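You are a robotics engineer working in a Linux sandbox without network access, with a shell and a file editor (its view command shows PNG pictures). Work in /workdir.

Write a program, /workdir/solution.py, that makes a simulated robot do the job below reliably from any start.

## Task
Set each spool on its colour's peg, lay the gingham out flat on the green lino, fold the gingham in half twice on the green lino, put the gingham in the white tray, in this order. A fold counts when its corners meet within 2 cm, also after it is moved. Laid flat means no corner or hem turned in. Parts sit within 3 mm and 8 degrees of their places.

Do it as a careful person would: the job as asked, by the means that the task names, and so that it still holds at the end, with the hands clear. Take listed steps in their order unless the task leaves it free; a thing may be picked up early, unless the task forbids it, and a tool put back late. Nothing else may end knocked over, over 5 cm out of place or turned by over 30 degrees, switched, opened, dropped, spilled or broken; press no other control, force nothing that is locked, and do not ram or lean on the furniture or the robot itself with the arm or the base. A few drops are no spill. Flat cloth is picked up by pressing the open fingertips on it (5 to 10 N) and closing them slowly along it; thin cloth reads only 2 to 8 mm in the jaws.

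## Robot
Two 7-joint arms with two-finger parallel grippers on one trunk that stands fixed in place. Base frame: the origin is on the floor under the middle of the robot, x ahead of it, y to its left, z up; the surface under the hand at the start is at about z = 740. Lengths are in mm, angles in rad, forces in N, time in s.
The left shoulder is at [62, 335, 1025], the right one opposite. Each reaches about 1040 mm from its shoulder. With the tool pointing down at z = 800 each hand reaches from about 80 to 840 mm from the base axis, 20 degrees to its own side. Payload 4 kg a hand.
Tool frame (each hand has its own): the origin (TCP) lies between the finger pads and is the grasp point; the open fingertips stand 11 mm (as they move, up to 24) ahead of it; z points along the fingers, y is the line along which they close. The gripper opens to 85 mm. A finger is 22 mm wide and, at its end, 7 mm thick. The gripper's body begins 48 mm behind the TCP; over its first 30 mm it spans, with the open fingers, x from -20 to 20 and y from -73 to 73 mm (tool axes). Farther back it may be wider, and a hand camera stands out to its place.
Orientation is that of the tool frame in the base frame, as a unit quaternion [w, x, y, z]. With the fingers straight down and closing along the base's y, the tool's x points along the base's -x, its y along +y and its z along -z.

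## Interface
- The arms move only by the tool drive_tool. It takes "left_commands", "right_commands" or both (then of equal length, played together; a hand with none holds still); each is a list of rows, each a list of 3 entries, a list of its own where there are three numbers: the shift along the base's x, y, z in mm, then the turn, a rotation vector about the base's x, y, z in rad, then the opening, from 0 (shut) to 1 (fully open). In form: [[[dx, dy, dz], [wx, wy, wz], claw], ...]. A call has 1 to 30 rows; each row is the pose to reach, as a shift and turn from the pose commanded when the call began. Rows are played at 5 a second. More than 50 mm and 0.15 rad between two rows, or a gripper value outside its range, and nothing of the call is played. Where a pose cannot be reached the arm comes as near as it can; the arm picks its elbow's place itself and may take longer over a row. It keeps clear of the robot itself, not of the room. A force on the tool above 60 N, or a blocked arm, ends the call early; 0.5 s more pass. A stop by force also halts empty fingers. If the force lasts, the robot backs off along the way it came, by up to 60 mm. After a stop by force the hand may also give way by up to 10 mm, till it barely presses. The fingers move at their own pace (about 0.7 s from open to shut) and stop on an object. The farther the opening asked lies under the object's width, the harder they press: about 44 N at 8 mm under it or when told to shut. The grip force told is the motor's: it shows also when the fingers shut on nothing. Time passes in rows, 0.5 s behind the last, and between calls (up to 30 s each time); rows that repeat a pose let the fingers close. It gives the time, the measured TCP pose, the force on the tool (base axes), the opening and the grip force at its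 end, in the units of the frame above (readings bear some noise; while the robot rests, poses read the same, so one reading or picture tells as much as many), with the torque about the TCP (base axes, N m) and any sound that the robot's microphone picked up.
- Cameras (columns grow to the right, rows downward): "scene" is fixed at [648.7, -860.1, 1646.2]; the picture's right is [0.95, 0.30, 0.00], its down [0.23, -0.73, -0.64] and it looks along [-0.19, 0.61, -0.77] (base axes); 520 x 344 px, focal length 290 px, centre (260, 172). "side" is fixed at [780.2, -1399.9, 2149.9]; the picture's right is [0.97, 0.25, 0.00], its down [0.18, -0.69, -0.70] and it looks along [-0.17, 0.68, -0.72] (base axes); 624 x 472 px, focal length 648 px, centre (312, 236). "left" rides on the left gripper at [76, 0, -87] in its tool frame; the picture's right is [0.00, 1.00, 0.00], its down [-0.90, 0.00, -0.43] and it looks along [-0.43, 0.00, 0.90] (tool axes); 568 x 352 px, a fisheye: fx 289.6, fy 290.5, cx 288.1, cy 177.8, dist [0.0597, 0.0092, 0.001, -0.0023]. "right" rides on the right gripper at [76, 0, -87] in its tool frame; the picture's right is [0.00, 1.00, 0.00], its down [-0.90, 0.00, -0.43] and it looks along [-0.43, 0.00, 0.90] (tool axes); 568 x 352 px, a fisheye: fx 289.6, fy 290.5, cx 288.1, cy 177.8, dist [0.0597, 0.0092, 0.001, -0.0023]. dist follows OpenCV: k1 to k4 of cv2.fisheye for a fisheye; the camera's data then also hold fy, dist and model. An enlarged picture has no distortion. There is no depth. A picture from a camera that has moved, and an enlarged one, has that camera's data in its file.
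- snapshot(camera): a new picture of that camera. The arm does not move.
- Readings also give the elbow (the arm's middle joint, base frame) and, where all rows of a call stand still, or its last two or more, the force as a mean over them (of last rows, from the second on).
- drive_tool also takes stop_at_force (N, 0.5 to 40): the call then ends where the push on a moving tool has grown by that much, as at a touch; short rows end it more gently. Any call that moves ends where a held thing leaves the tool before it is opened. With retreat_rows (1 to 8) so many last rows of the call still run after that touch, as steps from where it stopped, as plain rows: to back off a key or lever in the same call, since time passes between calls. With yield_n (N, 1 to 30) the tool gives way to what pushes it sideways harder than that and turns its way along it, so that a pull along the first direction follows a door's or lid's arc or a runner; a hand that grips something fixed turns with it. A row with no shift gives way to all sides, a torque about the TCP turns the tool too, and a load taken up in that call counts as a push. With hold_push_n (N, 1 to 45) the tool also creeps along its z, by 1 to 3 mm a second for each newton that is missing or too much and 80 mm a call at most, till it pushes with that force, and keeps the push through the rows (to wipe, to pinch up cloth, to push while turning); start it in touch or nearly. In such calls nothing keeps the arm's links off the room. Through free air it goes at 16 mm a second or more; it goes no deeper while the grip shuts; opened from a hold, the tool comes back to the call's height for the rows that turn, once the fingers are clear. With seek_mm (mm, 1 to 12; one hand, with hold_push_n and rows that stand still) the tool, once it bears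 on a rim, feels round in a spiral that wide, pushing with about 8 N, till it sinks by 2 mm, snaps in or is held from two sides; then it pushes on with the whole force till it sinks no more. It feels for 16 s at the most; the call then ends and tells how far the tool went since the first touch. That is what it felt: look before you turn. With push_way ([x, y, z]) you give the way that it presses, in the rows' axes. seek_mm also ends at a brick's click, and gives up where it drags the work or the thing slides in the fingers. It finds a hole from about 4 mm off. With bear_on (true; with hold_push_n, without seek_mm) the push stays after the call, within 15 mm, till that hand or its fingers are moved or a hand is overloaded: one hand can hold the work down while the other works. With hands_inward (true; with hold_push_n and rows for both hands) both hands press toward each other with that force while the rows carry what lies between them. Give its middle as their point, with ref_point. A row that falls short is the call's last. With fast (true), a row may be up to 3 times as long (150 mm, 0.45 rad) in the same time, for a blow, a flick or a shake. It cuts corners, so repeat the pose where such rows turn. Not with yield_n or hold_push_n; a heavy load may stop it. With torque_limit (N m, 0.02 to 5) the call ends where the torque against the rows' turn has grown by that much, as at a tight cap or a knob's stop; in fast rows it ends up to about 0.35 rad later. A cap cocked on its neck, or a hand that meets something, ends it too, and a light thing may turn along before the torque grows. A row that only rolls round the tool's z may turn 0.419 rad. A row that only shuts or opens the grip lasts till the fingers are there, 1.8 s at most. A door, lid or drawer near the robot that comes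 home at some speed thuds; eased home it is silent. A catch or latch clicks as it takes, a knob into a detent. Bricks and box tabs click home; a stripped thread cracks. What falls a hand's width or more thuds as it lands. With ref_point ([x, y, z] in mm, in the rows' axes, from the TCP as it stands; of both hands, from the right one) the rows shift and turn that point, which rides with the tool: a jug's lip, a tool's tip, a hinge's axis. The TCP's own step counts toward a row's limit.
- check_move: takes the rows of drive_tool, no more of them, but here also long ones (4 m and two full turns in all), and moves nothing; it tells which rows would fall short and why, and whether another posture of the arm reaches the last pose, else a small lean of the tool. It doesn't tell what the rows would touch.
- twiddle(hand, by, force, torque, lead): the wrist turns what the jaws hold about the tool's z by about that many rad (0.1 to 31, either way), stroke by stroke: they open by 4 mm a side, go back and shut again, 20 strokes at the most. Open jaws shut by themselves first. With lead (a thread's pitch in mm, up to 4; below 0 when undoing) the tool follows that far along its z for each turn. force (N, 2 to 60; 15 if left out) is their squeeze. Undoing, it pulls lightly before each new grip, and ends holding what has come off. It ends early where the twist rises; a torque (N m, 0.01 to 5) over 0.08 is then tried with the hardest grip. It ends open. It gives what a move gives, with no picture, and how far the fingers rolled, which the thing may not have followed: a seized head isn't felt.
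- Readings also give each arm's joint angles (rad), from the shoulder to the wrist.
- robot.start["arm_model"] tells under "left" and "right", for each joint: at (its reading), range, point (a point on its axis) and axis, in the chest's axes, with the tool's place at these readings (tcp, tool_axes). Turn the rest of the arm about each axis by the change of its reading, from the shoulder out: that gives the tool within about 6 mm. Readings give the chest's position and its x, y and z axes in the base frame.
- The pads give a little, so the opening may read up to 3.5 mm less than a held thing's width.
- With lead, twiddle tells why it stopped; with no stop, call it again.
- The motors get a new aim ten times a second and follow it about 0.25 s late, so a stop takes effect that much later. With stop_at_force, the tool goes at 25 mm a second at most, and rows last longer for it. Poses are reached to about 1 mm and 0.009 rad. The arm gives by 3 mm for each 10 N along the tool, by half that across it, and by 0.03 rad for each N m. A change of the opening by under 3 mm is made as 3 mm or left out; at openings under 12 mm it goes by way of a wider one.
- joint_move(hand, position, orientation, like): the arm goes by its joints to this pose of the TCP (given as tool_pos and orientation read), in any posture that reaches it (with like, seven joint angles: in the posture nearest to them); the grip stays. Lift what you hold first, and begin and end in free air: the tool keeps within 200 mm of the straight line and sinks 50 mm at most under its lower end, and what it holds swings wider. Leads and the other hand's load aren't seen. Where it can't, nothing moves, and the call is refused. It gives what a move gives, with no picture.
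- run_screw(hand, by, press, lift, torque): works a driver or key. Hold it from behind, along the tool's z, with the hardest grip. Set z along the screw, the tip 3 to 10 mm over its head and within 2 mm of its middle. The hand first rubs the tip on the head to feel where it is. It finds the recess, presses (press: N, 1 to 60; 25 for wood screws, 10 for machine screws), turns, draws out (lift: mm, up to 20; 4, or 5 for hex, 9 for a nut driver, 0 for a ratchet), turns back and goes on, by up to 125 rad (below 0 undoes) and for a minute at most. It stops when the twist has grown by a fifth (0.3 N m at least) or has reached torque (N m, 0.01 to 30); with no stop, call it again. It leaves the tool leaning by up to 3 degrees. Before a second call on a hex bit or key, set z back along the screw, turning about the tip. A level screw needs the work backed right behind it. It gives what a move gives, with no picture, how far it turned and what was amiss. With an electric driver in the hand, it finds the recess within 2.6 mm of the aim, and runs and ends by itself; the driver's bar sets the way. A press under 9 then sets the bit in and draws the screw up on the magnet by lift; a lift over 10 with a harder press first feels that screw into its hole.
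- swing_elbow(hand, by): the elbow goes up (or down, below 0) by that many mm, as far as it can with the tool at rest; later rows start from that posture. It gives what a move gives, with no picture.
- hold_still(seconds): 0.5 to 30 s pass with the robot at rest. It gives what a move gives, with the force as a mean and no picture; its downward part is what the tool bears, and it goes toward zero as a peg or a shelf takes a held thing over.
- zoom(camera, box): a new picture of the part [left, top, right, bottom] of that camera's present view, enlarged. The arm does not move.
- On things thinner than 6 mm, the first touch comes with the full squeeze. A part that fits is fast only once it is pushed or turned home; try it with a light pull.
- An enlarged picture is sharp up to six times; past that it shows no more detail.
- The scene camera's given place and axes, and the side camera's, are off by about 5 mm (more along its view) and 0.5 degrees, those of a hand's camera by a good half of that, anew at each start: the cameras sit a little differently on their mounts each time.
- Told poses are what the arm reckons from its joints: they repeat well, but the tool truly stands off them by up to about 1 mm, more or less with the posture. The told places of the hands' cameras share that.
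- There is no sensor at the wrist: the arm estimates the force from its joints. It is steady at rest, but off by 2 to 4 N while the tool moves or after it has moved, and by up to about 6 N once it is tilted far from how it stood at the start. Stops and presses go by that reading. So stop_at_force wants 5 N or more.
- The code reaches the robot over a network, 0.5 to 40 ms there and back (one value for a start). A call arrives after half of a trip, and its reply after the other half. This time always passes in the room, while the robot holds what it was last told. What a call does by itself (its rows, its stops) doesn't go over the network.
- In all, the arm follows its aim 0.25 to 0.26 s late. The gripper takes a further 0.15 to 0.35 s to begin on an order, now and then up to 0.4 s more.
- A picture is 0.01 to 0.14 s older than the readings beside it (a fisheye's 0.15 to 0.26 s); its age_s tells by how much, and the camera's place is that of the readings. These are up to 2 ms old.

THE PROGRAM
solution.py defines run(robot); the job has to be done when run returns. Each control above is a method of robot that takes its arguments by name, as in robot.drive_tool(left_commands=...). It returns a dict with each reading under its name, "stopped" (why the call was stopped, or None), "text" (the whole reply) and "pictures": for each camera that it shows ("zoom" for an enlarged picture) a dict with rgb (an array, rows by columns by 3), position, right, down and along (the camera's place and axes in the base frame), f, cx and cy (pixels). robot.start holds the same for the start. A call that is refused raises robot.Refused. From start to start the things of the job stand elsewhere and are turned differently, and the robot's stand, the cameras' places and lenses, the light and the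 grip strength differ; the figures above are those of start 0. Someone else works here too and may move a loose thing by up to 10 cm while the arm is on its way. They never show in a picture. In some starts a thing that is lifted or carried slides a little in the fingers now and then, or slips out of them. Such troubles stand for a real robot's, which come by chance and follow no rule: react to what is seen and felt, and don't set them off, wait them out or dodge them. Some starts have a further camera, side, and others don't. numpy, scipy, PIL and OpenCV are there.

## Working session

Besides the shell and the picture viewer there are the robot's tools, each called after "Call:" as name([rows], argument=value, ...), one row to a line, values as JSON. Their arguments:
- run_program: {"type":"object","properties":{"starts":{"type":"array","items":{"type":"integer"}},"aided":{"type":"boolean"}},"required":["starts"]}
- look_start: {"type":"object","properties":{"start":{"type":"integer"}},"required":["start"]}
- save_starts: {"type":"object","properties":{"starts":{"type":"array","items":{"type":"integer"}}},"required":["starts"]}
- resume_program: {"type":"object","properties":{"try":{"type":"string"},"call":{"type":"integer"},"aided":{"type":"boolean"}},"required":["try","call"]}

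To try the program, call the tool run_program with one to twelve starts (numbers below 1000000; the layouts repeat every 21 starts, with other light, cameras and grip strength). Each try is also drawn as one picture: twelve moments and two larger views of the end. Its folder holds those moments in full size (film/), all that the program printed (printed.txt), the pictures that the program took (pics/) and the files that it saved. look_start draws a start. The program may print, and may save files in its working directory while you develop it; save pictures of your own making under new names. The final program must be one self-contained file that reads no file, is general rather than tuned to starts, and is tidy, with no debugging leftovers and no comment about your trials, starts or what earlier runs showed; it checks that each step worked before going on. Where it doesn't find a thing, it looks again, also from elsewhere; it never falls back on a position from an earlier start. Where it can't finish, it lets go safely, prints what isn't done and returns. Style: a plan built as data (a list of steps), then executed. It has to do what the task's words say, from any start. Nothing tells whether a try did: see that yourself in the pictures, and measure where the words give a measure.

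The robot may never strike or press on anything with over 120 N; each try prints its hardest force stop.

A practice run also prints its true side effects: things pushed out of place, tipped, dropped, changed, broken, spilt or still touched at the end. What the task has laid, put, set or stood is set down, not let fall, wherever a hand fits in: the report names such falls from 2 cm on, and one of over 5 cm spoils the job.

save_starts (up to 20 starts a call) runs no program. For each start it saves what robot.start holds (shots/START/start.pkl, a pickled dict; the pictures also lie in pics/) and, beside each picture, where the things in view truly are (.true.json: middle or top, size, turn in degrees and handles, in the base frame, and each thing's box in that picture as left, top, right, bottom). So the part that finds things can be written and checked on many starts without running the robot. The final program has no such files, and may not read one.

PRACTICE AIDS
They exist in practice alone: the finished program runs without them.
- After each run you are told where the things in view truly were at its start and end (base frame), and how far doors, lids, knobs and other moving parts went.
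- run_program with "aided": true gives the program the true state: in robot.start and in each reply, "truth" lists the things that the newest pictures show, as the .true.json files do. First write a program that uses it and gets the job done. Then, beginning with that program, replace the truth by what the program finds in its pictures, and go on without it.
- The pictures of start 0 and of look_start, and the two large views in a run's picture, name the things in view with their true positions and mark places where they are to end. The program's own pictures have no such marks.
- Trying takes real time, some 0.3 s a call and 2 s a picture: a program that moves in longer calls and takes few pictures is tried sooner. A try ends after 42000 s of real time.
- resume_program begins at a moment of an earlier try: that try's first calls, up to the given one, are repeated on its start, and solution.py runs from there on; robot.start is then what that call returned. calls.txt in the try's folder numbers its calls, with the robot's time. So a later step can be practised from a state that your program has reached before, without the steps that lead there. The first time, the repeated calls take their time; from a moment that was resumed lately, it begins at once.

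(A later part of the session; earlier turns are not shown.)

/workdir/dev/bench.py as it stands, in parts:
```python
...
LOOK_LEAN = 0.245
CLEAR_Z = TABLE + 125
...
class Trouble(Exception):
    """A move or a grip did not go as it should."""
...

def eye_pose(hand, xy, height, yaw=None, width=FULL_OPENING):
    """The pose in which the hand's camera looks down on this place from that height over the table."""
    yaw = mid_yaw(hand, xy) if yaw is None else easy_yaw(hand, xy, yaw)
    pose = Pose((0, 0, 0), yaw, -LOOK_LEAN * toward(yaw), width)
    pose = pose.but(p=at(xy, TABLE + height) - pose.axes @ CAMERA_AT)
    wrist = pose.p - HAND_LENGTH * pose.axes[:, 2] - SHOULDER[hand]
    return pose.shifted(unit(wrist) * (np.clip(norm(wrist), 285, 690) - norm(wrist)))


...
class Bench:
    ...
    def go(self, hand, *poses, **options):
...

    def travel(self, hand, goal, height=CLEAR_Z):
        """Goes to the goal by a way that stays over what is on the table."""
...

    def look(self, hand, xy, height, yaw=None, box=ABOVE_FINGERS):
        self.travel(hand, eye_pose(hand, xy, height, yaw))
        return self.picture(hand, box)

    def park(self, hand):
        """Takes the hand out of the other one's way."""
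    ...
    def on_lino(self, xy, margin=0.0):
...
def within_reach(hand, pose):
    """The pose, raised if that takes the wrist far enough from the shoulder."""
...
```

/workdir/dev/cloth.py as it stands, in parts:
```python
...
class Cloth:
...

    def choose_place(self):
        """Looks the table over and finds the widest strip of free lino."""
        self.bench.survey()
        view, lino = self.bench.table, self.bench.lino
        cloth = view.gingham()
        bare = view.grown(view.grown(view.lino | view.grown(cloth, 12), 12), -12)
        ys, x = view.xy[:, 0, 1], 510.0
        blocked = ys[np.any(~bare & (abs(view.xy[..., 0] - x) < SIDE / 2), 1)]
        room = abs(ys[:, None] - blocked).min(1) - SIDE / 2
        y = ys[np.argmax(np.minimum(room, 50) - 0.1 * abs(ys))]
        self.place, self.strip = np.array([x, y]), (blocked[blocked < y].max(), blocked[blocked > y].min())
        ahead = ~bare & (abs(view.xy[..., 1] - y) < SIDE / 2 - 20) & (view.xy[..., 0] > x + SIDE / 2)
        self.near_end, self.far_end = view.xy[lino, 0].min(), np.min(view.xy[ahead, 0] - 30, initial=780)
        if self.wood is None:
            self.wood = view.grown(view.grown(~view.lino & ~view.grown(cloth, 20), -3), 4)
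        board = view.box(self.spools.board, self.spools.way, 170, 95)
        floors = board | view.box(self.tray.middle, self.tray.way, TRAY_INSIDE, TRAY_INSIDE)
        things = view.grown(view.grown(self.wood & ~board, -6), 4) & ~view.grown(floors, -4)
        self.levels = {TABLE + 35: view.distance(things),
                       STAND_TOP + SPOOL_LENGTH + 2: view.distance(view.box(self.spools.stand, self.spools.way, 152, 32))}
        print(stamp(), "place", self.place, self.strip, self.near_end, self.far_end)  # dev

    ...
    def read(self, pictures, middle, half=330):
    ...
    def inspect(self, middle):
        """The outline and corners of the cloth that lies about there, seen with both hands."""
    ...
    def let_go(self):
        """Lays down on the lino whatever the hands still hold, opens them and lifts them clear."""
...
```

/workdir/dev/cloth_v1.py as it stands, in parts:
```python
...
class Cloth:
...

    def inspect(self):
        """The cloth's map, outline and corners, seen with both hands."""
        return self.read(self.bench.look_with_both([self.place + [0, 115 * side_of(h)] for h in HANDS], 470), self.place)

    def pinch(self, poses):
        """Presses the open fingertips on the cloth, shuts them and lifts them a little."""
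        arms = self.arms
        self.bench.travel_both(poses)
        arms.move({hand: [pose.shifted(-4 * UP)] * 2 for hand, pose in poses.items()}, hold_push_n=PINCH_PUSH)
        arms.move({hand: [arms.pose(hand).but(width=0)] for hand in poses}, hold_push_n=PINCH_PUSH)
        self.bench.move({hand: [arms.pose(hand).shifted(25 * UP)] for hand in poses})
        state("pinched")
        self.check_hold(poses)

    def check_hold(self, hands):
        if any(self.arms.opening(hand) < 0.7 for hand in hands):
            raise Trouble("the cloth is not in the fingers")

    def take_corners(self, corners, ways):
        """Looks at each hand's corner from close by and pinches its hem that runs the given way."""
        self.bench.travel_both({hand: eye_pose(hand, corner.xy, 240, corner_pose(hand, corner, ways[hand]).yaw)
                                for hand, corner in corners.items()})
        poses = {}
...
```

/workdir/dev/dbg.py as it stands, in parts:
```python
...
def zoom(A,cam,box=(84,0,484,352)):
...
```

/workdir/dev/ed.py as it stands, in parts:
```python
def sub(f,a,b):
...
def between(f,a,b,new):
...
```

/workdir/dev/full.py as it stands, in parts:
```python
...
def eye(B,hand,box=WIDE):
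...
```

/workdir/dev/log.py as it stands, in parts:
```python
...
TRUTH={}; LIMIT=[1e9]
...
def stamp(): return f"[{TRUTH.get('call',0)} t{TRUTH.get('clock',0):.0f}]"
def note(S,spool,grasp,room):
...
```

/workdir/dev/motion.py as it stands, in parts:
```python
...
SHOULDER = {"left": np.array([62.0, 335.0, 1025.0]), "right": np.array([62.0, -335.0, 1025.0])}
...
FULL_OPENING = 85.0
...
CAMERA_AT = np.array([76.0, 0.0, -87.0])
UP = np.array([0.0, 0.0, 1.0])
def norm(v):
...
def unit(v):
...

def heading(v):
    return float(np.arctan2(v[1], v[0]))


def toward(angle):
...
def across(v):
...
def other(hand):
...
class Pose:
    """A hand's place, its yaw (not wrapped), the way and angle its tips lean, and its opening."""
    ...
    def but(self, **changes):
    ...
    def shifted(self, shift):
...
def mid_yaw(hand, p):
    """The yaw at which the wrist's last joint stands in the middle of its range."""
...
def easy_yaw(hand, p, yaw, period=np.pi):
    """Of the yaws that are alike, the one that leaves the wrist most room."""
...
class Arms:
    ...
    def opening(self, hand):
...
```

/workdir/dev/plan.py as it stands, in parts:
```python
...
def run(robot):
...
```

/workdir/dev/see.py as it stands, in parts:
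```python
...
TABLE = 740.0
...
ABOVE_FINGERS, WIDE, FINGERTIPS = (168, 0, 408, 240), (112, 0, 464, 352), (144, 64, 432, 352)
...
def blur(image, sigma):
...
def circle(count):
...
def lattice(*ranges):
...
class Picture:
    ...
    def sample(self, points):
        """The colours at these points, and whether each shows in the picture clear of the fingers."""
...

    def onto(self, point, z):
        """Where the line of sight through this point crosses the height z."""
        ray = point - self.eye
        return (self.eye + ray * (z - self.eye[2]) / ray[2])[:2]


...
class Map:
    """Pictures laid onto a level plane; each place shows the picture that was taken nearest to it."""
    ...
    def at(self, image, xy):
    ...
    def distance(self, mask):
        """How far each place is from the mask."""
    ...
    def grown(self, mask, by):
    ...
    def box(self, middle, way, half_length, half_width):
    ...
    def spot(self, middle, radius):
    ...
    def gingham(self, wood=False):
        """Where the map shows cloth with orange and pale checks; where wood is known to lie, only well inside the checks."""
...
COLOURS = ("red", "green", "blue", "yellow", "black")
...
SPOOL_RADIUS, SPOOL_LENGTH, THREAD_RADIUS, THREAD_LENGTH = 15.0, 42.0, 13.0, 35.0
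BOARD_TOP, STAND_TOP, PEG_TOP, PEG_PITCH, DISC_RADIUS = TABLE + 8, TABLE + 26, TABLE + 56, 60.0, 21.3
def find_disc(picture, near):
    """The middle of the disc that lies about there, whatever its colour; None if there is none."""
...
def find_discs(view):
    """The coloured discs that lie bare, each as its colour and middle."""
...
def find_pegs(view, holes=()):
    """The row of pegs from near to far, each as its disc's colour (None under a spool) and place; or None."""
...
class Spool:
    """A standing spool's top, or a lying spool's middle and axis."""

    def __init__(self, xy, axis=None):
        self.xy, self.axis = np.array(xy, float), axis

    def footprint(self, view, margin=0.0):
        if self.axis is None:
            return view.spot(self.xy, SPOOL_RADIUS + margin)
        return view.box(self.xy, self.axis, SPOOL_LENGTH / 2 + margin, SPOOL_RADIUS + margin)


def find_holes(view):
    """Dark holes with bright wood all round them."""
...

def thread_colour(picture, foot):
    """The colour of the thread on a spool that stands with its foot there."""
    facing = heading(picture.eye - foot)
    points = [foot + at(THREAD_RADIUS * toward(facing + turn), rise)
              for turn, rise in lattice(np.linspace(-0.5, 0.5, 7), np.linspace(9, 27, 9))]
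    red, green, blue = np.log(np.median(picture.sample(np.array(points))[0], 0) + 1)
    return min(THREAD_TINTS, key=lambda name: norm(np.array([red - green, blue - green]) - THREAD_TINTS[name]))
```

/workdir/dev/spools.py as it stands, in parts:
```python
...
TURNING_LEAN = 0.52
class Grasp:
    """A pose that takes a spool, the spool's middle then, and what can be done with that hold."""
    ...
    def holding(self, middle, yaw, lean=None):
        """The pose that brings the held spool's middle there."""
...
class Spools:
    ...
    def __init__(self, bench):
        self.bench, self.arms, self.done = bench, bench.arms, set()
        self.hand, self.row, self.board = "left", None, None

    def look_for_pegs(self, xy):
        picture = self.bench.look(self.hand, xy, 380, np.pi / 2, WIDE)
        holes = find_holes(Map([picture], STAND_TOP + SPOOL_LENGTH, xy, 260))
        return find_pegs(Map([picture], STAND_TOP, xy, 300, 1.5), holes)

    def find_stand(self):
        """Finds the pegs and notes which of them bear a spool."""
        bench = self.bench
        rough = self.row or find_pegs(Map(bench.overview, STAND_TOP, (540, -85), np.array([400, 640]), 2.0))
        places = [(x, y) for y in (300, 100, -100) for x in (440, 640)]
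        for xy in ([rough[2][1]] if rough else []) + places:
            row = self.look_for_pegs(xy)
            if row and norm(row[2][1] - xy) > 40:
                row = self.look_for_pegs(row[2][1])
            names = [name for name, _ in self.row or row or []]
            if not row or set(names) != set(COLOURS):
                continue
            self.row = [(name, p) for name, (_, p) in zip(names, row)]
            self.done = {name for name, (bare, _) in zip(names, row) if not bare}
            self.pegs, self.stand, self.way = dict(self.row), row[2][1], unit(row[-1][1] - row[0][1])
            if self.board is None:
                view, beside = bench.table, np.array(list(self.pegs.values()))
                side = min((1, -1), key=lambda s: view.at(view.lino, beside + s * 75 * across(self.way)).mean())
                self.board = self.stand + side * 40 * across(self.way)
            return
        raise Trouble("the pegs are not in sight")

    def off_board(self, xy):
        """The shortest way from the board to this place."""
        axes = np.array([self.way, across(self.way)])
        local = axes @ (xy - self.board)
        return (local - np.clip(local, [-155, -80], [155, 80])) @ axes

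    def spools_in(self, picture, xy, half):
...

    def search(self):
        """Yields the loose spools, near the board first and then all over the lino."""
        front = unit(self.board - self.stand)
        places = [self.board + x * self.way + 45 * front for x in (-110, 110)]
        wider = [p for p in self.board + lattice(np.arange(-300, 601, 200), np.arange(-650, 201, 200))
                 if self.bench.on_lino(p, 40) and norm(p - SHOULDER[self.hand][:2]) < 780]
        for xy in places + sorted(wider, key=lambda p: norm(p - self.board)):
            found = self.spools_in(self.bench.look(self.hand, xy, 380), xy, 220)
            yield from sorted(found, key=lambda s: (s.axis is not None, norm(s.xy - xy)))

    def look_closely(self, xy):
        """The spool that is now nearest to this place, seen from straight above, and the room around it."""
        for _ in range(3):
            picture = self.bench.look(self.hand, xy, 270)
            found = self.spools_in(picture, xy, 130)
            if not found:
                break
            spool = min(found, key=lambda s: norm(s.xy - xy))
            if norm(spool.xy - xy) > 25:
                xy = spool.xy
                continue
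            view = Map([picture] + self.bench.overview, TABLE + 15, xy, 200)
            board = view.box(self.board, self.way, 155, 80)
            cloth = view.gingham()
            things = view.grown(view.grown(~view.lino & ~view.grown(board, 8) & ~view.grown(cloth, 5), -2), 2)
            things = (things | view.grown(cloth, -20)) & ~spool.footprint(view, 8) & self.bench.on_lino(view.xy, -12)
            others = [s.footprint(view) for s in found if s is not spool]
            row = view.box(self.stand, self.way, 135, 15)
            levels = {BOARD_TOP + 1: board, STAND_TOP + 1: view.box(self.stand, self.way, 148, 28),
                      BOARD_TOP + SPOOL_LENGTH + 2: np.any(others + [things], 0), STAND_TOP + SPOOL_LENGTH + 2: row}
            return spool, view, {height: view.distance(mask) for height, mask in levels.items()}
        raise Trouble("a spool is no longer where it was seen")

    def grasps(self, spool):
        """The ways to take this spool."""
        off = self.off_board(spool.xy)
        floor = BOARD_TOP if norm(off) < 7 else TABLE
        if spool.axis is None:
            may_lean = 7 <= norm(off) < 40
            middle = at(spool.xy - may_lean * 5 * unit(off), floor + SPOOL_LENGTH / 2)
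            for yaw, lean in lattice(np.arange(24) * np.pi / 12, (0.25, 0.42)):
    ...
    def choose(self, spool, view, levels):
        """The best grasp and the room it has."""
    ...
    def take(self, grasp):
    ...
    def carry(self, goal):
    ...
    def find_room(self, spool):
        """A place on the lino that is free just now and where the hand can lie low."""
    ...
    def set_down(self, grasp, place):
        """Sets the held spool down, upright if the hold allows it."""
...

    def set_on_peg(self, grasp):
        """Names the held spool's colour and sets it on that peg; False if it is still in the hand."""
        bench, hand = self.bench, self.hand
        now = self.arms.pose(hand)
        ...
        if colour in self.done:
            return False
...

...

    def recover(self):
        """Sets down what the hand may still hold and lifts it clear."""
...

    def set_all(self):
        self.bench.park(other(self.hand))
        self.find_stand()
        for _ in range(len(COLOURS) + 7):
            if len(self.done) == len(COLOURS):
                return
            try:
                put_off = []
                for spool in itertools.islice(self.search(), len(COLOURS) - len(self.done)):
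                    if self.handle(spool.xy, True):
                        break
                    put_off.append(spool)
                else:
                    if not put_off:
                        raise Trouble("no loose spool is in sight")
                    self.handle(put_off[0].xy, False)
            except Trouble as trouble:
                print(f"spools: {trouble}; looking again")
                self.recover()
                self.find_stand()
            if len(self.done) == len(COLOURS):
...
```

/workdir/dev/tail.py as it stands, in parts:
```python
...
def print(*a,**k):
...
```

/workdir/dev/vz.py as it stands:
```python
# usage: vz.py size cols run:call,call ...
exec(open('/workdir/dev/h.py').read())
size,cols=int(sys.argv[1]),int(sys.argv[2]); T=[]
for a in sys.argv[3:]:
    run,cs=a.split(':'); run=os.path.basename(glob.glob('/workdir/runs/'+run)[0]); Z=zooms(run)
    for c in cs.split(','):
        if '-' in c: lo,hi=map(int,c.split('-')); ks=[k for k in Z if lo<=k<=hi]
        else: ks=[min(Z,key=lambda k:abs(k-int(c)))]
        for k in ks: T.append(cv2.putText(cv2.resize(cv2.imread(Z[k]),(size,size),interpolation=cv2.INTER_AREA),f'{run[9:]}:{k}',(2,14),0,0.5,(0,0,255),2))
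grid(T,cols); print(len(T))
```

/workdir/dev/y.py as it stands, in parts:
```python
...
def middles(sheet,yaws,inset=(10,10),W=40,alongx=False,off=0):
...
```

View /workdir/view/m.png

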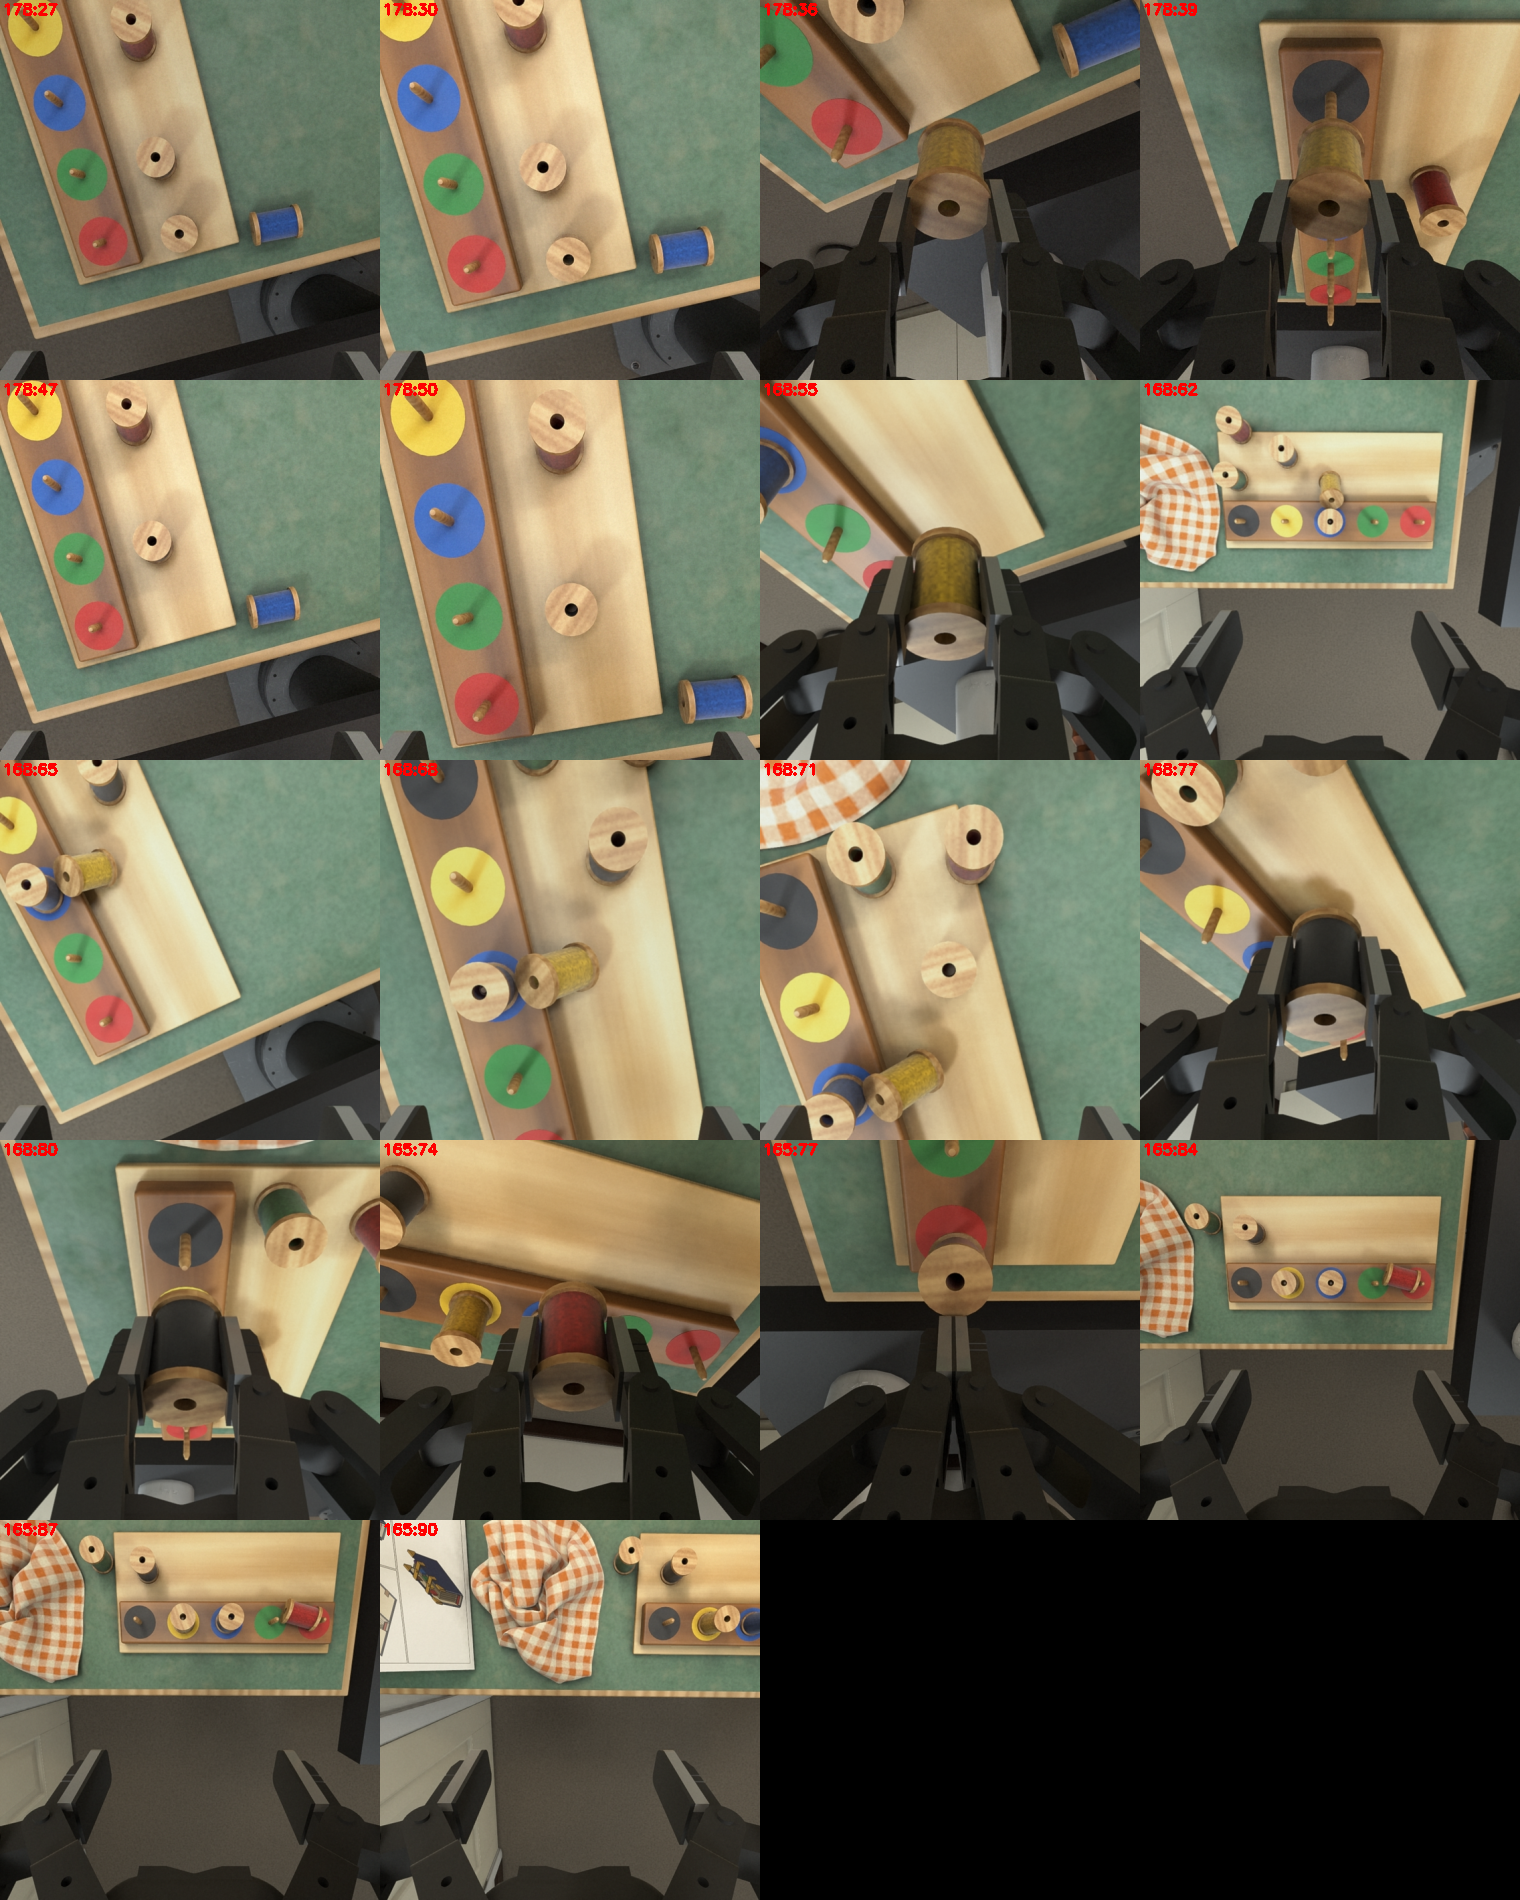

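```bash
cd /workdir && python3 - <<'E'
import glob,re,os
n=0;rows=[]
for f in sorted(glob.glob('runs/*/log.txt'))+sorted(glob.glob('runs/*/printed.txt')):
    d=os.path.dirname(f)
    if f.endswith('printed.txt') and os.path.exists(d+'/log.txt'): continue
    t=open(f).read()
    if 'seated' not in t: continue
    n+=1
    ev=[l[:90] for l in t.split('\n') if l.startswith('spools:')]
    sl=[l for l in re.findall(r'seated \w+ \[([^\]]*)\]',t) if max(abs(float(x)) for x in l.split())>4]
    if ev or sl: rows.append((d[5:],len(ev),[e[8:38] for e in ev[:3]],sl[:3]))
print(n,len(rows))
for r in rows: print(*r)
E
cat dev/full.py dev/e43.py; cat dev/tail.py
```

```text
81 43
017_start0 10 ['the fingers met something; loo', 'a spool would not go on its pe', 'a pose is out of reach; lookin'] []
017_start16 8 ['stopped in row 11 (left hand):', 'stopped in row 10 (left hand):', 'stopped in row 6 (left hand): '] []
017_start19 9 ['a spool would not go on its pe', 'a pose is out of reach; lookin', 'a pose is out of reach; lookin'] []
018_start16 3 ['a pose is out of reach; lookin', 'the fingers missed the spool; ', 'a pose is out of reach; lookin'] []
018_start20 1 ['stopped in row 9 (left hand): '] []
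080_start100 2 ['a pose is out of reach; lookin', 'a pose is out of reach; lookin'] []
080_start101 1 ['a pose is out of reach; lookin'] []
080_start102 18 ['the fingers missed the spool; ', 'no loose spool is in sight; lo', 'no loose spool is in sight; lo'] []
080_start103 1 ['the fingers missed the spool; '] []
080_start104 3 ['a pose is out of reach; lookin', 'the fingers missed the spool; ', 'a pose is out of reach; lookin'] []
080_start105 1 ['the fingers missed the spool; '] []
080_start106 0 [] [' 0.   0.1 12.1', '-4.7  0.9 -4. ']
080_start109 8 ['a pose is out of reach; lookin', 'the fingers met something; loo', 'the fingers met something; loo'] []
080_start110 0 [] ['-5.7  0.9  0.4']
086_start114 1 ['the fingers missed the spool; '] []
086_start116 1 ['the fingers missed the spool; '] []
086_start119 1 ['the fingers missed the spool; '] []
086_start121 1 ['the fingers missed the spool; '] []
086_start122 19 ['stopped in row 2 (left hand): ', 'stopped in row 6 (left hand): ', 'stopped in row 5 (left hand): '] []
089_start125 1 ['the fingers missed the spool; '] []
089_start127 29 ['the pegs are not in sight; loo', 'a spool would not go on its pe', 'a spool is no longer where it '] [' 0.1 -5.1 16.5', '-5.7  1.6 -1.6', '-1.7  0.9 18.7']
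089_start129 0 [] [' 0.5  0.1 13.2']
089_start130 1 ['the fingers missed the spool; '] ['-6.   3.5 -2.4']
089_start133 1 ['the fingers missed the spool; '] []
105_start137 0 [] ['-0.2  0.6  9.5']
105_start139 1 ['the fingers met something; loo'] []
105_start140 2 ['stopped in row 6 (left hand): ', 'the fingers missed the spool; '] []
105_start146 1 ['the fingers missed the spool; '] []
227_start151 2 ['a spool is no longer where it ', 'a spool is no longer where it '] []
227_start152 1 ['stopped in row 9 (left hand): '] []
227_start154 7 ['a spool is no longer where it ', 'a spool is out of reach; looki', 'a spool is no longer where it '] ['-0.4  0.5 13.3']
227_start156 0 [] ['2.5 1.5 7.9']
227_start157 2 ['the fingers met something; loo', 'stopped in row 13 (left hand):'] []
227_start158 1 ['the fingers missed the spool; '] []
227_start159 2 ['the fingers missed the spool; ', 'stopped in row 9 (left hand): '] ['-0.3  0.3  4.7']
237_start161 0 [] ['-4.2 -0.3  0.9', '-4.3  0.9 -0.1']
237_start162 3 ['stopped in row 2 (left hand): ', 'stopped in row 6 (left hand): ', 'stopped in row 11 (left hand):'] []
237_start163 1 ['the fingers missed the spool; '] []
237_start164 1 ['the fingers missed the spool; '] []
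237_start165 1 ['stopped in row 1 (left hand): '] []
237_start168 58 ['stopped in row 6 (left hand): ', 'a spool is no longer where it ', 'a spool is no longer where it '] []
237_start173 1 ['the fingers missed the spool; '] []
237_start178 27 ['the fingers missed the spool; ', 'stopped in row 2 (left hand): ', 'a spool would not go on its pe'] ['-4.2 -3.2 20.6']

SKIP=(); LIM=1000
def dev_plan(robot,plan):
    B=CUR['B']=plan[0].act.__self__; B.robot=B.arms.robot=Spy(robot); LIMIT[0]=LIM
    if 1 in SKIP: plan[1]=plan[1]._replace(act=plan[1].act.__self__.find_stand)
    return [s for i,s in enumerate(plan) if i==1 or i not in SKIP]+[Step('again',again,B.go_home,9)]
def miss():
    if 'gingham' not in TRUTH: return ''
    T=TC(); D=np.linalg.norm(T[:,None]-T[None],axis=-1); return np.round(np.sort(D[np.triu_indices(4,1)])).astype(int).tolist()
def top(view,outlines=()):
    im=np.ascontiguousarray(view.rgb[:,:,::-1].clip(0,255).astype(np.uint8))
    for o in outlines: cv2.polylines(im,[np.round((o-view.origin)/view.grain).astype(np.int32)],True,(255,0,0),1)
    cv2.imwrite(f"t{TRUTH.get('call',0):03d}.jpg",im[::-1])
def peek(B,hands=HANDS,box=(204,130,372,298)):
    cv2.imwrite(f"p{TRUTH.get('call',0):03d}.jpg",np.hstack([cv2.resize(B.robot.zoom(camera=h,box=list(box))['pictures']['zoom']['rgb'][:,:,::-1],(330,330),interpolation=cv2.INTER_AREA) for h in hands]))
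def glance(B,xy,half=170):
    if not GL: return
    for cam in GL:
        s=CAMS[cam]; d=at(xy,TABLE+30)-s['position']; u=np.array([d@s['right'],d@s['down']])/(d@s['along'])*s['f']+[s['cx'],s['cy']]; r=half*s['f']/(d@s['along'])
        cv2.imwrite(f"p{TRUTH.get('call',0):03d}.jpg",cv2.resize(B.robot.zoom(camera=cam,box=[int(v) for v in (*(u-r),*(u+r))])['pictures']['zoom']['rgb'][:,:,::-1],(330,330),interpolation=cv2.INTER_AREA))
GL=()
CAMS={'side':dict(position=np.array([780.2,-1399.9,2149.9]),right=np.array([.97,.25,0]),down=np.array([.18,-.69,-.70]),along=np.array([-.17,.68,-.72]),f=648,cx=312,cy=236)}
DY={}
def uv(way):
    if 'gingham' not in TRUTH: return ''
    T=TC()[:,:2]; T=T-T.mean(0); return 'u',np.round(T@-way).astype(int).tolist(),'v',np.round(T@across(-way)*-1).astype(int).tolist()
STOPDROP=[0]
def stop_if_dropped():
    if STOPDROP[0] and 'gingham' in TRUTH and (STOPDROP[0]>1 or np.ptp(TC()[:,2])>28): raise SystemExit
def eye(B,hand,box=WIDE):
    im=B.robot.zoom(camera=hand,box=list(box))['pictures']['zoom']['rgb'][:,:,::-1]
    cv2.imwrite(f"p{TRUTH.get('call',0):03d}.jpg",cv2.resize(im,(330,330),interpolation=cv2.INTER_AREA))
SCENES={'8':([510.,-47],(-269.,173.),308.,[478.,-430],-73.5)}
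def setup(robot):
    s=os.getcwd().split('start')[-1]; B=begin(robot,3000); l,r,p=KNOWN[s]; B.offsets={'left':np.array(l),'right':np.array(r)}
    B.arms.rest(); T=Tray(B); C=Cloth(B,None,T); F=Folder(C,T); q=SCENES[s]
    C.place,C.strip,C.near_end,C.far_end=np.array(q[0]),q[1],q[2],780.; T.middle,T.way=np.array(q[3]),toward(np.radians(q[4]))
    B.table=Map([],TABLE,(540,-85),np.array([400,640]),2.0); L=q[1][1]-258; C.wood=(B.table.xy[...,0]<q[2])|(B.table.xy[...,1]<L-470); B.lino=~C.wood
    return B,C,F,B.arms
STEPWISE=0
def closeup(F):
    K=F.cloth.sheet.corner(across(F.facing)-F.facing); p=F.bench.look('right',(3*K+F.near)/4,230); top(Map([p],TABLE+8,(3*K+F.near)/4,80,.5)); state('CLOSE')
AGAIN=0
def again():
    if AGAIN: print(stamp(),'JOB DONE',miss()); raise Trouble('again')
SKIP=(); LIM=1150; AGAIN=1

import builtins as _b, traceback as _tb
_log=open('log.txt','w')
def print(*a,**k):
    k.pop('flush',None); _b.print(*a,file=_log,flush=True,**k)
_run=run
def run(robot):
    try: _run(robot)
    except SystemExit: print('ABORT')
    except Exception: print(_tb.format_exc()); _b.print('EXC')
```

```bash
cd /workdir && python3 - <<'E'
import glob,re,os,subprocess
args=[]
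for f in sorted(glob.glob('runs/*/log.txt')):
    d=os.path.dirname(f)
    for c,name,l in re.findall(r'\[(\d+) t\d+\] seated (\w+) \[([^\]]*)\]',open(f).read()):
        if max(abs(float(x)) for x in l.split())>4 and glob.glob(d+'/pics/*zoom.png'):
            C=[int(x.split()[0]) for x in open(d+'/calls.txt') if x.rstrip().endswith('zoom')]
            k=max(x for x in C if x<int(c)); args.append(f'{d[5:]}:{k}'); print(d,k,name,l)
subprocess.run(['python3','dev/vz.py','300','5']+args)
E
```

```text
6
runs/227_start154 58 blue -0.4  0.5 13.3
runs/227_start156 39 yellow 2.5 1.5 7.9
runs/227_start159 39 red -0.3  0.3  4.7
runs/237_start161 76 blue -4.2 -0.3  0.9
runs/237_start161 176 green -4.3  0.9 -0.1
runs/237_start178 39 black -4.2 -3.2 20.6
```

View /workdir/view/m.png

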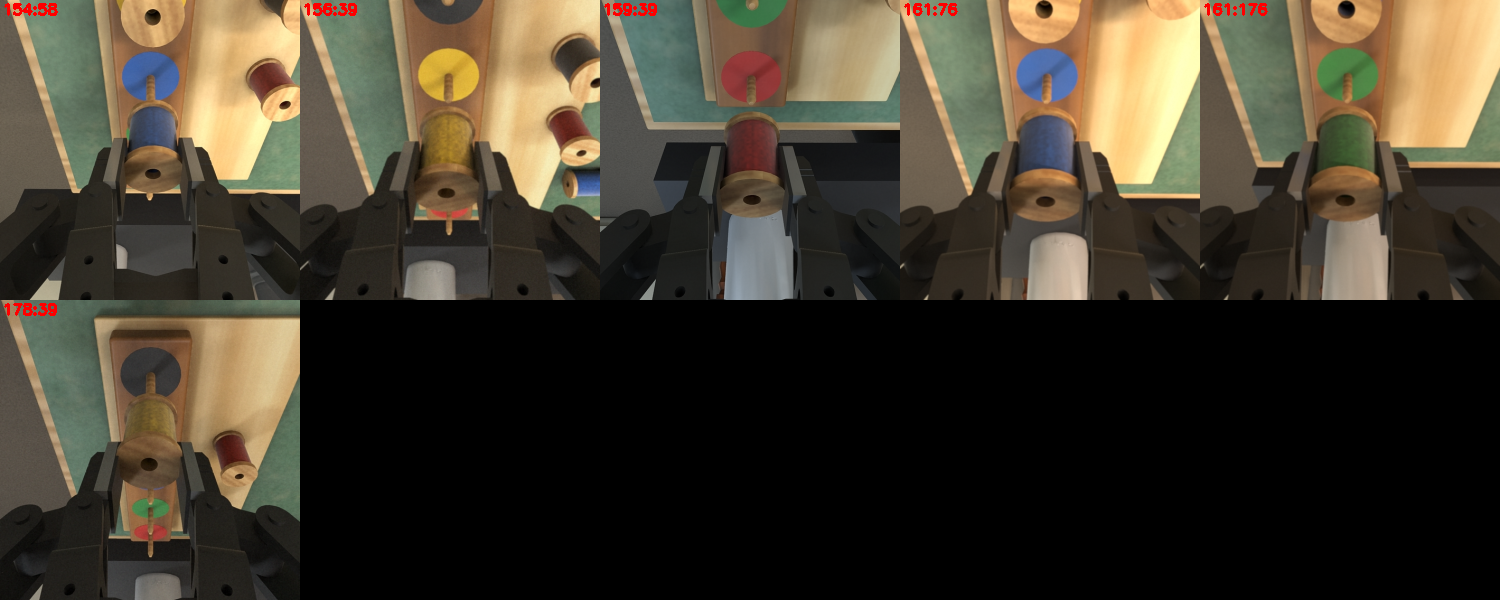

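```bash
cd /workdir && cp dev/spools.py dev/spools_v1.py && cp dev/see.py dev/see_v1.py && cat dev/ed.py && python3 - <<'E'
exec(open('dev/ed.py').read())
sub('see','''    def onto(self, point, z):
        """Where the line of sight through this point crosses the height z."""
        ray = point - self.eye
        return (self.eye + ray * (z - self.eye[2]) / ray[2])[:2]''','''    def onto(self, points, z):
        """Where the lines of sight through these points cross the height z."""
        rays = points - self.eye
        return (self.eye + rays * (z - self.eye[2]) / rays[..., 2:])[..., :2]''')
sub('see','''    """A standing spool's top, or a lying spool's middle and axis."""

    def __init__(self, xy, axis=None):
        self.xy, self.axis = np.array(xy, float), axis
''','''    """A standing spool's top, or a lying spool's middle and axis; of one that rests on other things, its middle's height."""

    def __init__(self, xy, axis=None, z=None):
        self.xy, self.axis, self.z = np.array(xy, float), axis, z
''')
sub('see','''def thread_colour(picture, foot):''','''def fit_spool(views, guess):
    """The middle and axis of a spool near the guess, or None; each view is a picture, its map, its thread and its wood."""
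    round_it = np.array([(0, np.sin(angle), np.cos(angle)) for angle in (-1.05, -0.45, 0, 0.45, 1.05)])
    parts = [np.vstack([THREAD_RADIUS * round_it + (along, 0, 0) for along in np.linspace(-15, 13, 5)]),
             SPOOL_RADIUS * round_it - (19, 0, 0),
             np.column_stack([np.full(10, SPOOL_LENGTH / 2), 12 * circle(10)]),
             lattice(np.linspace(-12, 12, 4), [-THREAD_RADIUS - 2.5, THREAD_RADIUS + 2.5], [0])]
    best = np.array([*guess, 0, 0])
    for shift, turn, count in ((4, np.pi / 2, 11), (2, 0.3, 5), (1, 0.12, 5)):
        trials = best + lattice(*[shift * np.arange(-2, 3)] * 3, *[np.linspace(-turn, turn, count)] * 2)
        middles, (yaw, rise) = trials[:, :3], trials[:, 3:].T
        axes, shares = np.stack([np.cos(yaw) * np.cos(rise), np.sin(yaw) * np.cos(rise), np.sin(rise)], -1), []
        for picture, view, thread, wood in views:
            axes = axes * np.where((axes * (picture.eye - middles)).sum(1) < 0, -1, 1)[:, None]
            aside = np.cross(axes, picture.eye - middles)
            aside /= np.linalg.norm(aside, axis=1, keepdims=True)
            frames = np.stack([axes, aside, np.cross(aside, axes)], 1)
            shares.append([view.at(image, picture.onto(middles[:, None] + part @ frames, view.z)).mean(1)
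                           for image, part in zip((thread, wood, wood, thread + 0.2 * wood), parts)])
        inside, far_end, near_end, beside = np.mean(shares, 0)
        index = (2 * inside + (far_end + near_end) / 2 - beside).argmax()
        best = trials[index]
    FIT[:] = inside[index], far_end[index], near_end[index], beside[index], *best  # dev
    if inside[index] > max(0.55, beside[index] + 0.3) and min(far_end[index], near_end[index]) > 0.35:
        return middles[index], axes[index]
    return None


def find_anyhow(pictures, colour, disc, places):
    """The middle and axis of this colour's spool, however it rests over one of these places, or None."""
    views = []
    for picture in pictures:
        view = Map([picture], STAND_TOP, places.mean(0), np.ptp(places, axis=0) / 2 + 60)
        thread = view.colour(colour)
        wood = (view.warmth > 0.13) & (view.shade > 0.5) & ~thread & view.seen
        views.append((picture, view, blur(thread * (1 - 0.5 * view.spot(disc, DISC_RADIUS + 1.5)), 1), blur(wood, 1)))
    points = np.stack([np.column_stack([places, np.full(len(places), z)]) for z in TABLE + np.arange(15, 72, 4)], 1)
    votes = np.mean([view.at(blur(thread, 6) - 0.7 * blur(thread, 22), picture.onto(points, view.z))
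                     for picture, view, thread, _ in views], 0)
    for _ in range(3):
        guess = points[np.unravel_index(votes.argmax(), votes.shape)]
        found = fit_spool(views, guess)
        if found:
            return found
        votes[np.linalg.norm(places - guess[:2], axis=1) < 22] = 0
    return None


def find_sag(picture, top):
    """How far a held spool has slid down from having its top there, by its hole."""
    sags = np.arange(-4, 27.0)
    hole, ring = (np.log(picture.sample(top - sags[:, None, None] * UP + radius * circle(12) @ np.eye(2, 3))[0][..., 0] + 8)
                  for radius in (1.3, 8))
    return sags[(np.percentile(ring, 15, axis=1) - hole.mean(1)).argmax()]


def thread_colour(picture, foot):''')
sub('bench','''def eye_pose(hand, xy, height, yaw=None, width=FULL_OPENING):
    """The pose in which the hand's camera looks down on this place from that height over the table."""
    yaw = mid_yaw(hand, xy) if yaw is None else easy_yaw(hand, xy, yaw)
    pose = Pose((0, 0, 0), yaw, -LOOK_LEAN * toward(yaw), width)
    pose = pose.but(p=at(xy, TABLE + height) - pose.axes @ CAMERA_AT)''','''def eye_pose(hand, xy, height, yaw=None, slant=np.zeros(2)):
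    """The pose in which the hand's camera looks down on this place from that height over the table."""
    yaw = mid_yaw(hand, xy) if yaw is None else easy_yaw(hand, xy, yaw)
    pose = Pose((0, 0, 0), yaw, slant - LOOK_LEAN * toward(yaw))
    pose = pose.but(p=at(xy - height * slant, TABLE + height) - pose.axes @ CAMERA_AT)''')
sub('bench','''    def look(self, hand, xy, height, yaw=None, box=ABOVE_FINGERS):
        self.travel(hand, eye_pose(hand, xy, height, yaw))''','''    def look(self, hand, xy, height, yaw=None, box=ABOVE_FINGERS, slant=np.zeros(2)):
        self.travel(hand, eye_pose(hand, xy, height, yaw, slant))''')
sub('motion','''def heading(v):''','''def is_near(xy, places, within):
    return any(norm(xy - place) < within for place in places)


def heading(v):''')
sub('spools','''        self.hand, self.row, self.board = "left", None, None
''','''        self.hand, self.row, self.board = "left", None, None
        self.strays, self.doubted, self.tried = [], set(), []
''')
between('spools','    def look_for_pegs','    def find_stand','''    def look_for_pegs(self, xy):
        """The row of pegs; one that is partly hidden counts as long as the rest is seen to stand where it stood."""
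        self.from_above = self.bench.look(self.hand, xy, 380, np.pi / 2, WIDE)
        holes = find_holes(Map([self.from_above], STAND_TOP + SPOOL_LENGTH, xy, 260))
        view = Map([self.from_above], STAND_TOP, xy, 300, 1.5)
        row, marks = find_pegs(view, holes), holes + [p for _, p in find_discs(view)]
        if not row and sum(is_near(p, marks, 5) for _, p in self.row or []) >= 2:
            return [(None if is_near(p, holes, 5) else name, p) for name, p in self.row]
        return row

''')
sub('spools','''    def off_board(self, xy):''','''    def inspect(self):
        """Looks at the stand from three sides, for spools on wrong pegs and for those that lie on it or lean on things."""
        self.find_stand()
        front, hand = unit(self.board - self.stand), self.hand
        sides = [self.bench.look(hand, self.stand, 330, np.pi / 2, WIDE, side * self.way - 0.4 * front) for side in (-0.3, 0.3)]
        wrong = {name for name in self.done - self.doubted
                 if all(thread_colour(picture, at(self.pegs[name], STAND_TOP)) != name for picture in sides)}
        self.done, self.doubted = self.done - wrong, self.doubted | wrong
        self.strays = [Spool(self.pegs[name], None, STAND_TOP + SPOOL_LENGTH / 2) for name in wrong]
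        places = self.stand + lattice(np.arange(-240, 241, 4), np.arange(-100, 161, 4)) @ [self.way, front]
        places = places[self.bench.on_lino(places)]
        for name in set(COLOURS) - self.done:
            found = find_anyhow([self.from_above] + sides, name, self.pegs[name], places)
            note_fit(name, found, wrong)  # dev
            if found:
                middle, axis = found
                upright = abs(axis[2]) > 0.93
                floor = BOARD_TOP if norm(self.off_board(middle[:2])) < 25 else TABLE
                if middle[2] - floor > (SPOOL_LENGTH / 2 + 9 if upright else SPOOL_RADIUS + 4):
                    self.strays.append(Spool(middle[:2], None if upright else unit(axis[:2]), middle[2]))

    def off_board(self, xy):''')
between('spools','    def search(self)','    def choose','''    def search(self):
        """Yields the loose spools, near the board first and then all over the lino."""
        front, seen = unit(self.board - self.stand), [spool.xy for spool in self.strays]
        places = [self.board + x * self.way + 45 * front for x in (-110, 110)]
        wider = [p for p in self.board + lattice(np.arange(-300, 601, 200), np.arange(-650, 201, 200))
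                 if self.bench.on_lino(p, 40) and norm(p - SHOULDER[self.hand][:2]) < 780]
        yield from self.strays
        for xy in places + sorted(wider, key=lambda p: norm(p - self.board)):
            found = self.spools_in(self.bench.look(self.hand, xy, 380), xy, 220)
            for spool in sorted(found, key=lambda s: (s.axis is not None, norm(s.xy - xy))):
                if not is_near(spool.xy, seen, 22):
                    seen.append(spool.xy)
                    yield spool

    def look_closely(self, spool):
        """The spool that is now nearest to this one's place, seen from straight above, and the room around it."""
        for _ in range(3):
            xy = spool.xy
            picture = self.bench.look(self.hand, xy, 270)
            found = self.spools_in(picture, xy, 130)
            if spool.z is None:
                if not found:
                    break
                spool = min(found, key=lambda s: norm(s.xy - xy))
            if norm(spool.xy - xy) < 25:
                view = Map([picture] + self.bench.overview, TABLE + 15, xy, 200)
                return spool, view, self.obstacles(view, spool, [s for s in found + self.strays if norm(s.xy - spool.xy) > 20])
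        raise Trouble("a spool is no longer where it was seen")

    def obstacles(self, view, spool, others):
        """For each height, how far each place is from the things round this spool that are so high."""
        board, cloth = view.box(self.board, self.way, 155, 80), view.gingham()
        things = view.grown(view.grown(~view.lino & ~view.grown(board, 8) & ~view.grown(cloth, 5), -2), 2)
        things = (things | view.grown(cloth, -20)) & ~spool.footprint(view, 8) & self.bench.on_lino(view.xy, -12)
        pegs = [view.spot(xy, SPOOL_RADIUS if name in self.done else 4) for name, xy in self.row]
        levels = {BOARD_TOP + 1: board, STAND_TOP + 1: view.box(self.stand, self.way, 148, 28),
                  BOARD_TOP + SPOOL_LENGTH + 2: np.any([s.footprint(view) for s in others] + [things], 0),
                  STAND_TOP + SPOOL_LENGTH + 2: np.any(pegs, 0)}
        return {height: view.distance(mask) for height, mask in levels.items()}

    def grasps(self, spool):
        """The ways to take this spool."""
        off = self.off_board(spool.xy)
        floor = BOARD_TOP if norm(off) < 7 else TABLE
        if spool.axis is None:
            may_lean = 7 <= norm(off) < 40 and spool.z is None
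            middle = at(spool.xy - may_lean * 5 * unit(off), spool.z or floor + SPOOL_LENGTH / 2)
            for yaw, lean in lattice(np.arange(24) * np.pi / 12, (0.25, 0.42)):
                ahead = np.array([6 * np.sin(lean), 0, 8 + 6 * np.cos(lean)])
                liking = -8 * lean - may_lean * 12 * abs(unit(off) @ across(toward(yaw)))
                yield Grasp(self.hand, middle, yaw, lean, ahead, 44 + 4 * may_lean, "move" if may_lean or spool.z else "peg", liking)
            return
        middle = at(spool.xy, spool.z or floor + SPOOL_RADIUS)
        for yaw in heading(spool.axis) + np.array([0, np.pi]):
            if spool.z is None:
                yield Grasp(self.hand, middle, yaw, TURNING_LEAN, (0, 0, 15.5), 42, "stand", 6)
            for lean in (0, 0.25, -0.25):
                yield Grasp(self.hand, middle, yaw, lean, (0, 0, 13), 42, "lay", -4 * abs(lean), np.pi / 2)
                yield Grasp(self.hand, middle, yaw, lean, (0, 0, 17), 42, "lay", -3 - 4 * abs(lean), np.pi / 2)
                yield Grasp(self.hand, middle, yaw + np.pi / 2, lean, (0, 0, 24), 54, "lay", (-12 if spool.z else -2) - 4 * abs(lean))

''')
between('spools','    def set_on_peg','    def recover','''    def look_at_held(self, grasp):
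        """A picture of the held spool, and where its foot is; notes how far it has slid in the fingers."""
        picture, now = self.bench.picture(self.hand, FINGERTIPS), self.arms.pose(self.hand)
        if self.arms.opening(self.hand) < 20:
            raise Trouble("the spool slipped out")
        top = now.p + now.axes @ grasp.in_hand + UP * SPOOL_LENGTH / 2
        sag = find_sag(picture, top)
        print(stamp(), "sag", sag) if sag > 3 else 0  # dev
        grasp.in_hand = grasp.in_hand - sag * UP @ now.axes
        return picture, top - UP * (SPOOL_LENGTH + sag)

    def set_on_peg(self, grasp):
        """Names the held spool's colour and sets it on that peg; False if it is still in the hand."""
        bench, hand = self.bench, self.hand
        now = self.arms.pose(hand)
        bench.go(hand, within_reach(hand, now.but(p=at(now.p, CLEAR_Z))))
        colour = thread_colour(*self.look_at_held(grasp))
        if colour in self.done:
            return False
        yaw = easy_yaw(hand, self.pegs[colour], heading(self.way))
        self.carry(within_reach(hand, grasp.holding(at(self.pegs[colour], PEG_TOP + 52), yaw)))
        peg = find_disc(self.look_at_held(grasp)[0], self.pegs[colour])
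        if peg is None:
            return False
        seated = grasp.holding(at(peg, STAND_TOP + SPOOL_LENGTH / 2), yaw)
        bench.go(hand, seated.shifted(UP * (PEG_TOP - STAND_TOP + 12)), step=20)
        self.arms.go(hand, seated.shifted(-10 * UP), stop_at_force=7)
        if self.arms.pose(hand).p[2] > seated.p[2] + 16:
            self.arms.go(hand, *[self.arms.pose(hand)] * 3, hold_push_n=8, seek_mm=5, push_way=[0, 0, -1])
        print(stamp(), "seated", colour, self.arms.pose(hand).p - seated.p)  # dev
        if self.arms.pose(hand).p[2] > seated.p[2] + 19:
            return False
        self.let_go(grasp)
        self.done.add(colour)
        return True

    def handle(self, spool, fussy):
        """Works on this spool till it is on its peg; False if it has too little room as yet."""
        place = None
        for _ in range(6):
            spool, view, levels = self.look_closely(spool)
            grasp, room = self.choose(spool, view, levels)
            note(self, spool, grasp, room)  # dev
            if room < 2 and fussy and place is None:
                return False
            if grasp.use != "peg" and place is None:
                place = self.find_room(spool)
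                continue
            self.take(grasp)
            self.strays = [stray for stray in self.strays if norm(stray.xy - spool.xy) > 20]
            if grasp.use != "peg":
                self.set_down(grasp, place)
                spool = Spool(place)
            elif self.set_on_peg(grasp):
                return True
            else:
                self.set_down(grasp, spool.xy)
                break
        raise Trouble("a spool would not go on its peg")

    def set_next(self):
        """Sets one more spool on its peg; those that have little room, or gave trouble before, come last."""
        put_off = []
        for spool in itertools.islice(self.search(), len(COLOURS) - len(self.done)):
            if not is_near(spool.xy, self.tried, 15):
                self.tried.append(spool.xy)
                if self.handle(spool, True):
                    return
                self.tried.pop()
            put_off.append(spool)
        if not put_off:
            raise Trouble("no loose spool is in sight")
        spool = min(put_off, key=lambda s: sum(norm(s.xy - xy) < 15 for xy in self.tried))
        self.tried.append(spool.xy)
        self.handle(spool, False)

''')
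t=open('dev/spools.py').read()
t=t[:t.index('    def set_all')]+'''    def set_all(self):
        self.bench.park(other(self.hand))
        if self.row:
            self.inspect()
        else:
            self.find_stand()
        for _ in range(len(COLOURS) + 7):
            if len(self.done) == len(COLOURS):
                return
            try:
                self.set_next()
                if len(self.done) < len(COLOURS):
                    continue
            except Trouble as trouble:
                print(f"spools: {trouble}; looking again")
                self.recover()
            self.inspect()
        if len(self.done) < len(COLOURS):
            raise Trouble("not on their pegs: " + ", ".join(c for c in COLOURS if c not in self.done))
'''
open('dev/spools.py','w').write(t)
open('dev/log.py','a').write('''FIT=[]
def note_fit(name,found,wrong):
    T=[t for n,t in TRUTH.items() if 'spool' in n and name in n]
    tr=f"true {T[0]['centre']} T{T[0]['tilt']}" if T else ''
    print(stamp(),'  fit',name,'OK' if found else 'no',np.round(FIT[:4],2).tolist(),'tilt',round(np.degrees(np.arccos(abs(np.sin(FIT[8]))))),'err',np.array(FIT[4:7])-(T[0]['centre'] if T else 0),tr,wrong or '')
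''')
E
grep -n "eye_pose" dev/cloth.py dev/fold.py dev/tray.py dev/x.py dev/clog.py; cat dev/mk.sh; sed -i 's/^src=/FIT=[]; src=/' dev/h.py
```

```text
def sub(f,a,b):
    f='/workdir/dev/'+f+'.py'; s=open(f).read(); assert s.count(a)==1,(f,s.count(a),a); open(f,'w').write(s.replace(a,b))
def between(f,a,b,new):
    f='/workdir/dev/'+f+'.py'; s=open(f).read(); i=s.index(a); j=s.index(b,i) if b else len(s); open(f,'w').write(s[:i]+new+s[j:])
dev/cloth.py:145:        self.bench.travel_both({hand: eye_pose(hand, hem.xy, 240, hem_pose(hand, hem, True).yaw if abreast else None)
#!/bin/bash
cd /workdir; f=""; for n in "$@"; do f="$f dev/$n.py"; done
cat $f dev/tail.py > solution.py && python3 -m py_compile solution.py && date
```

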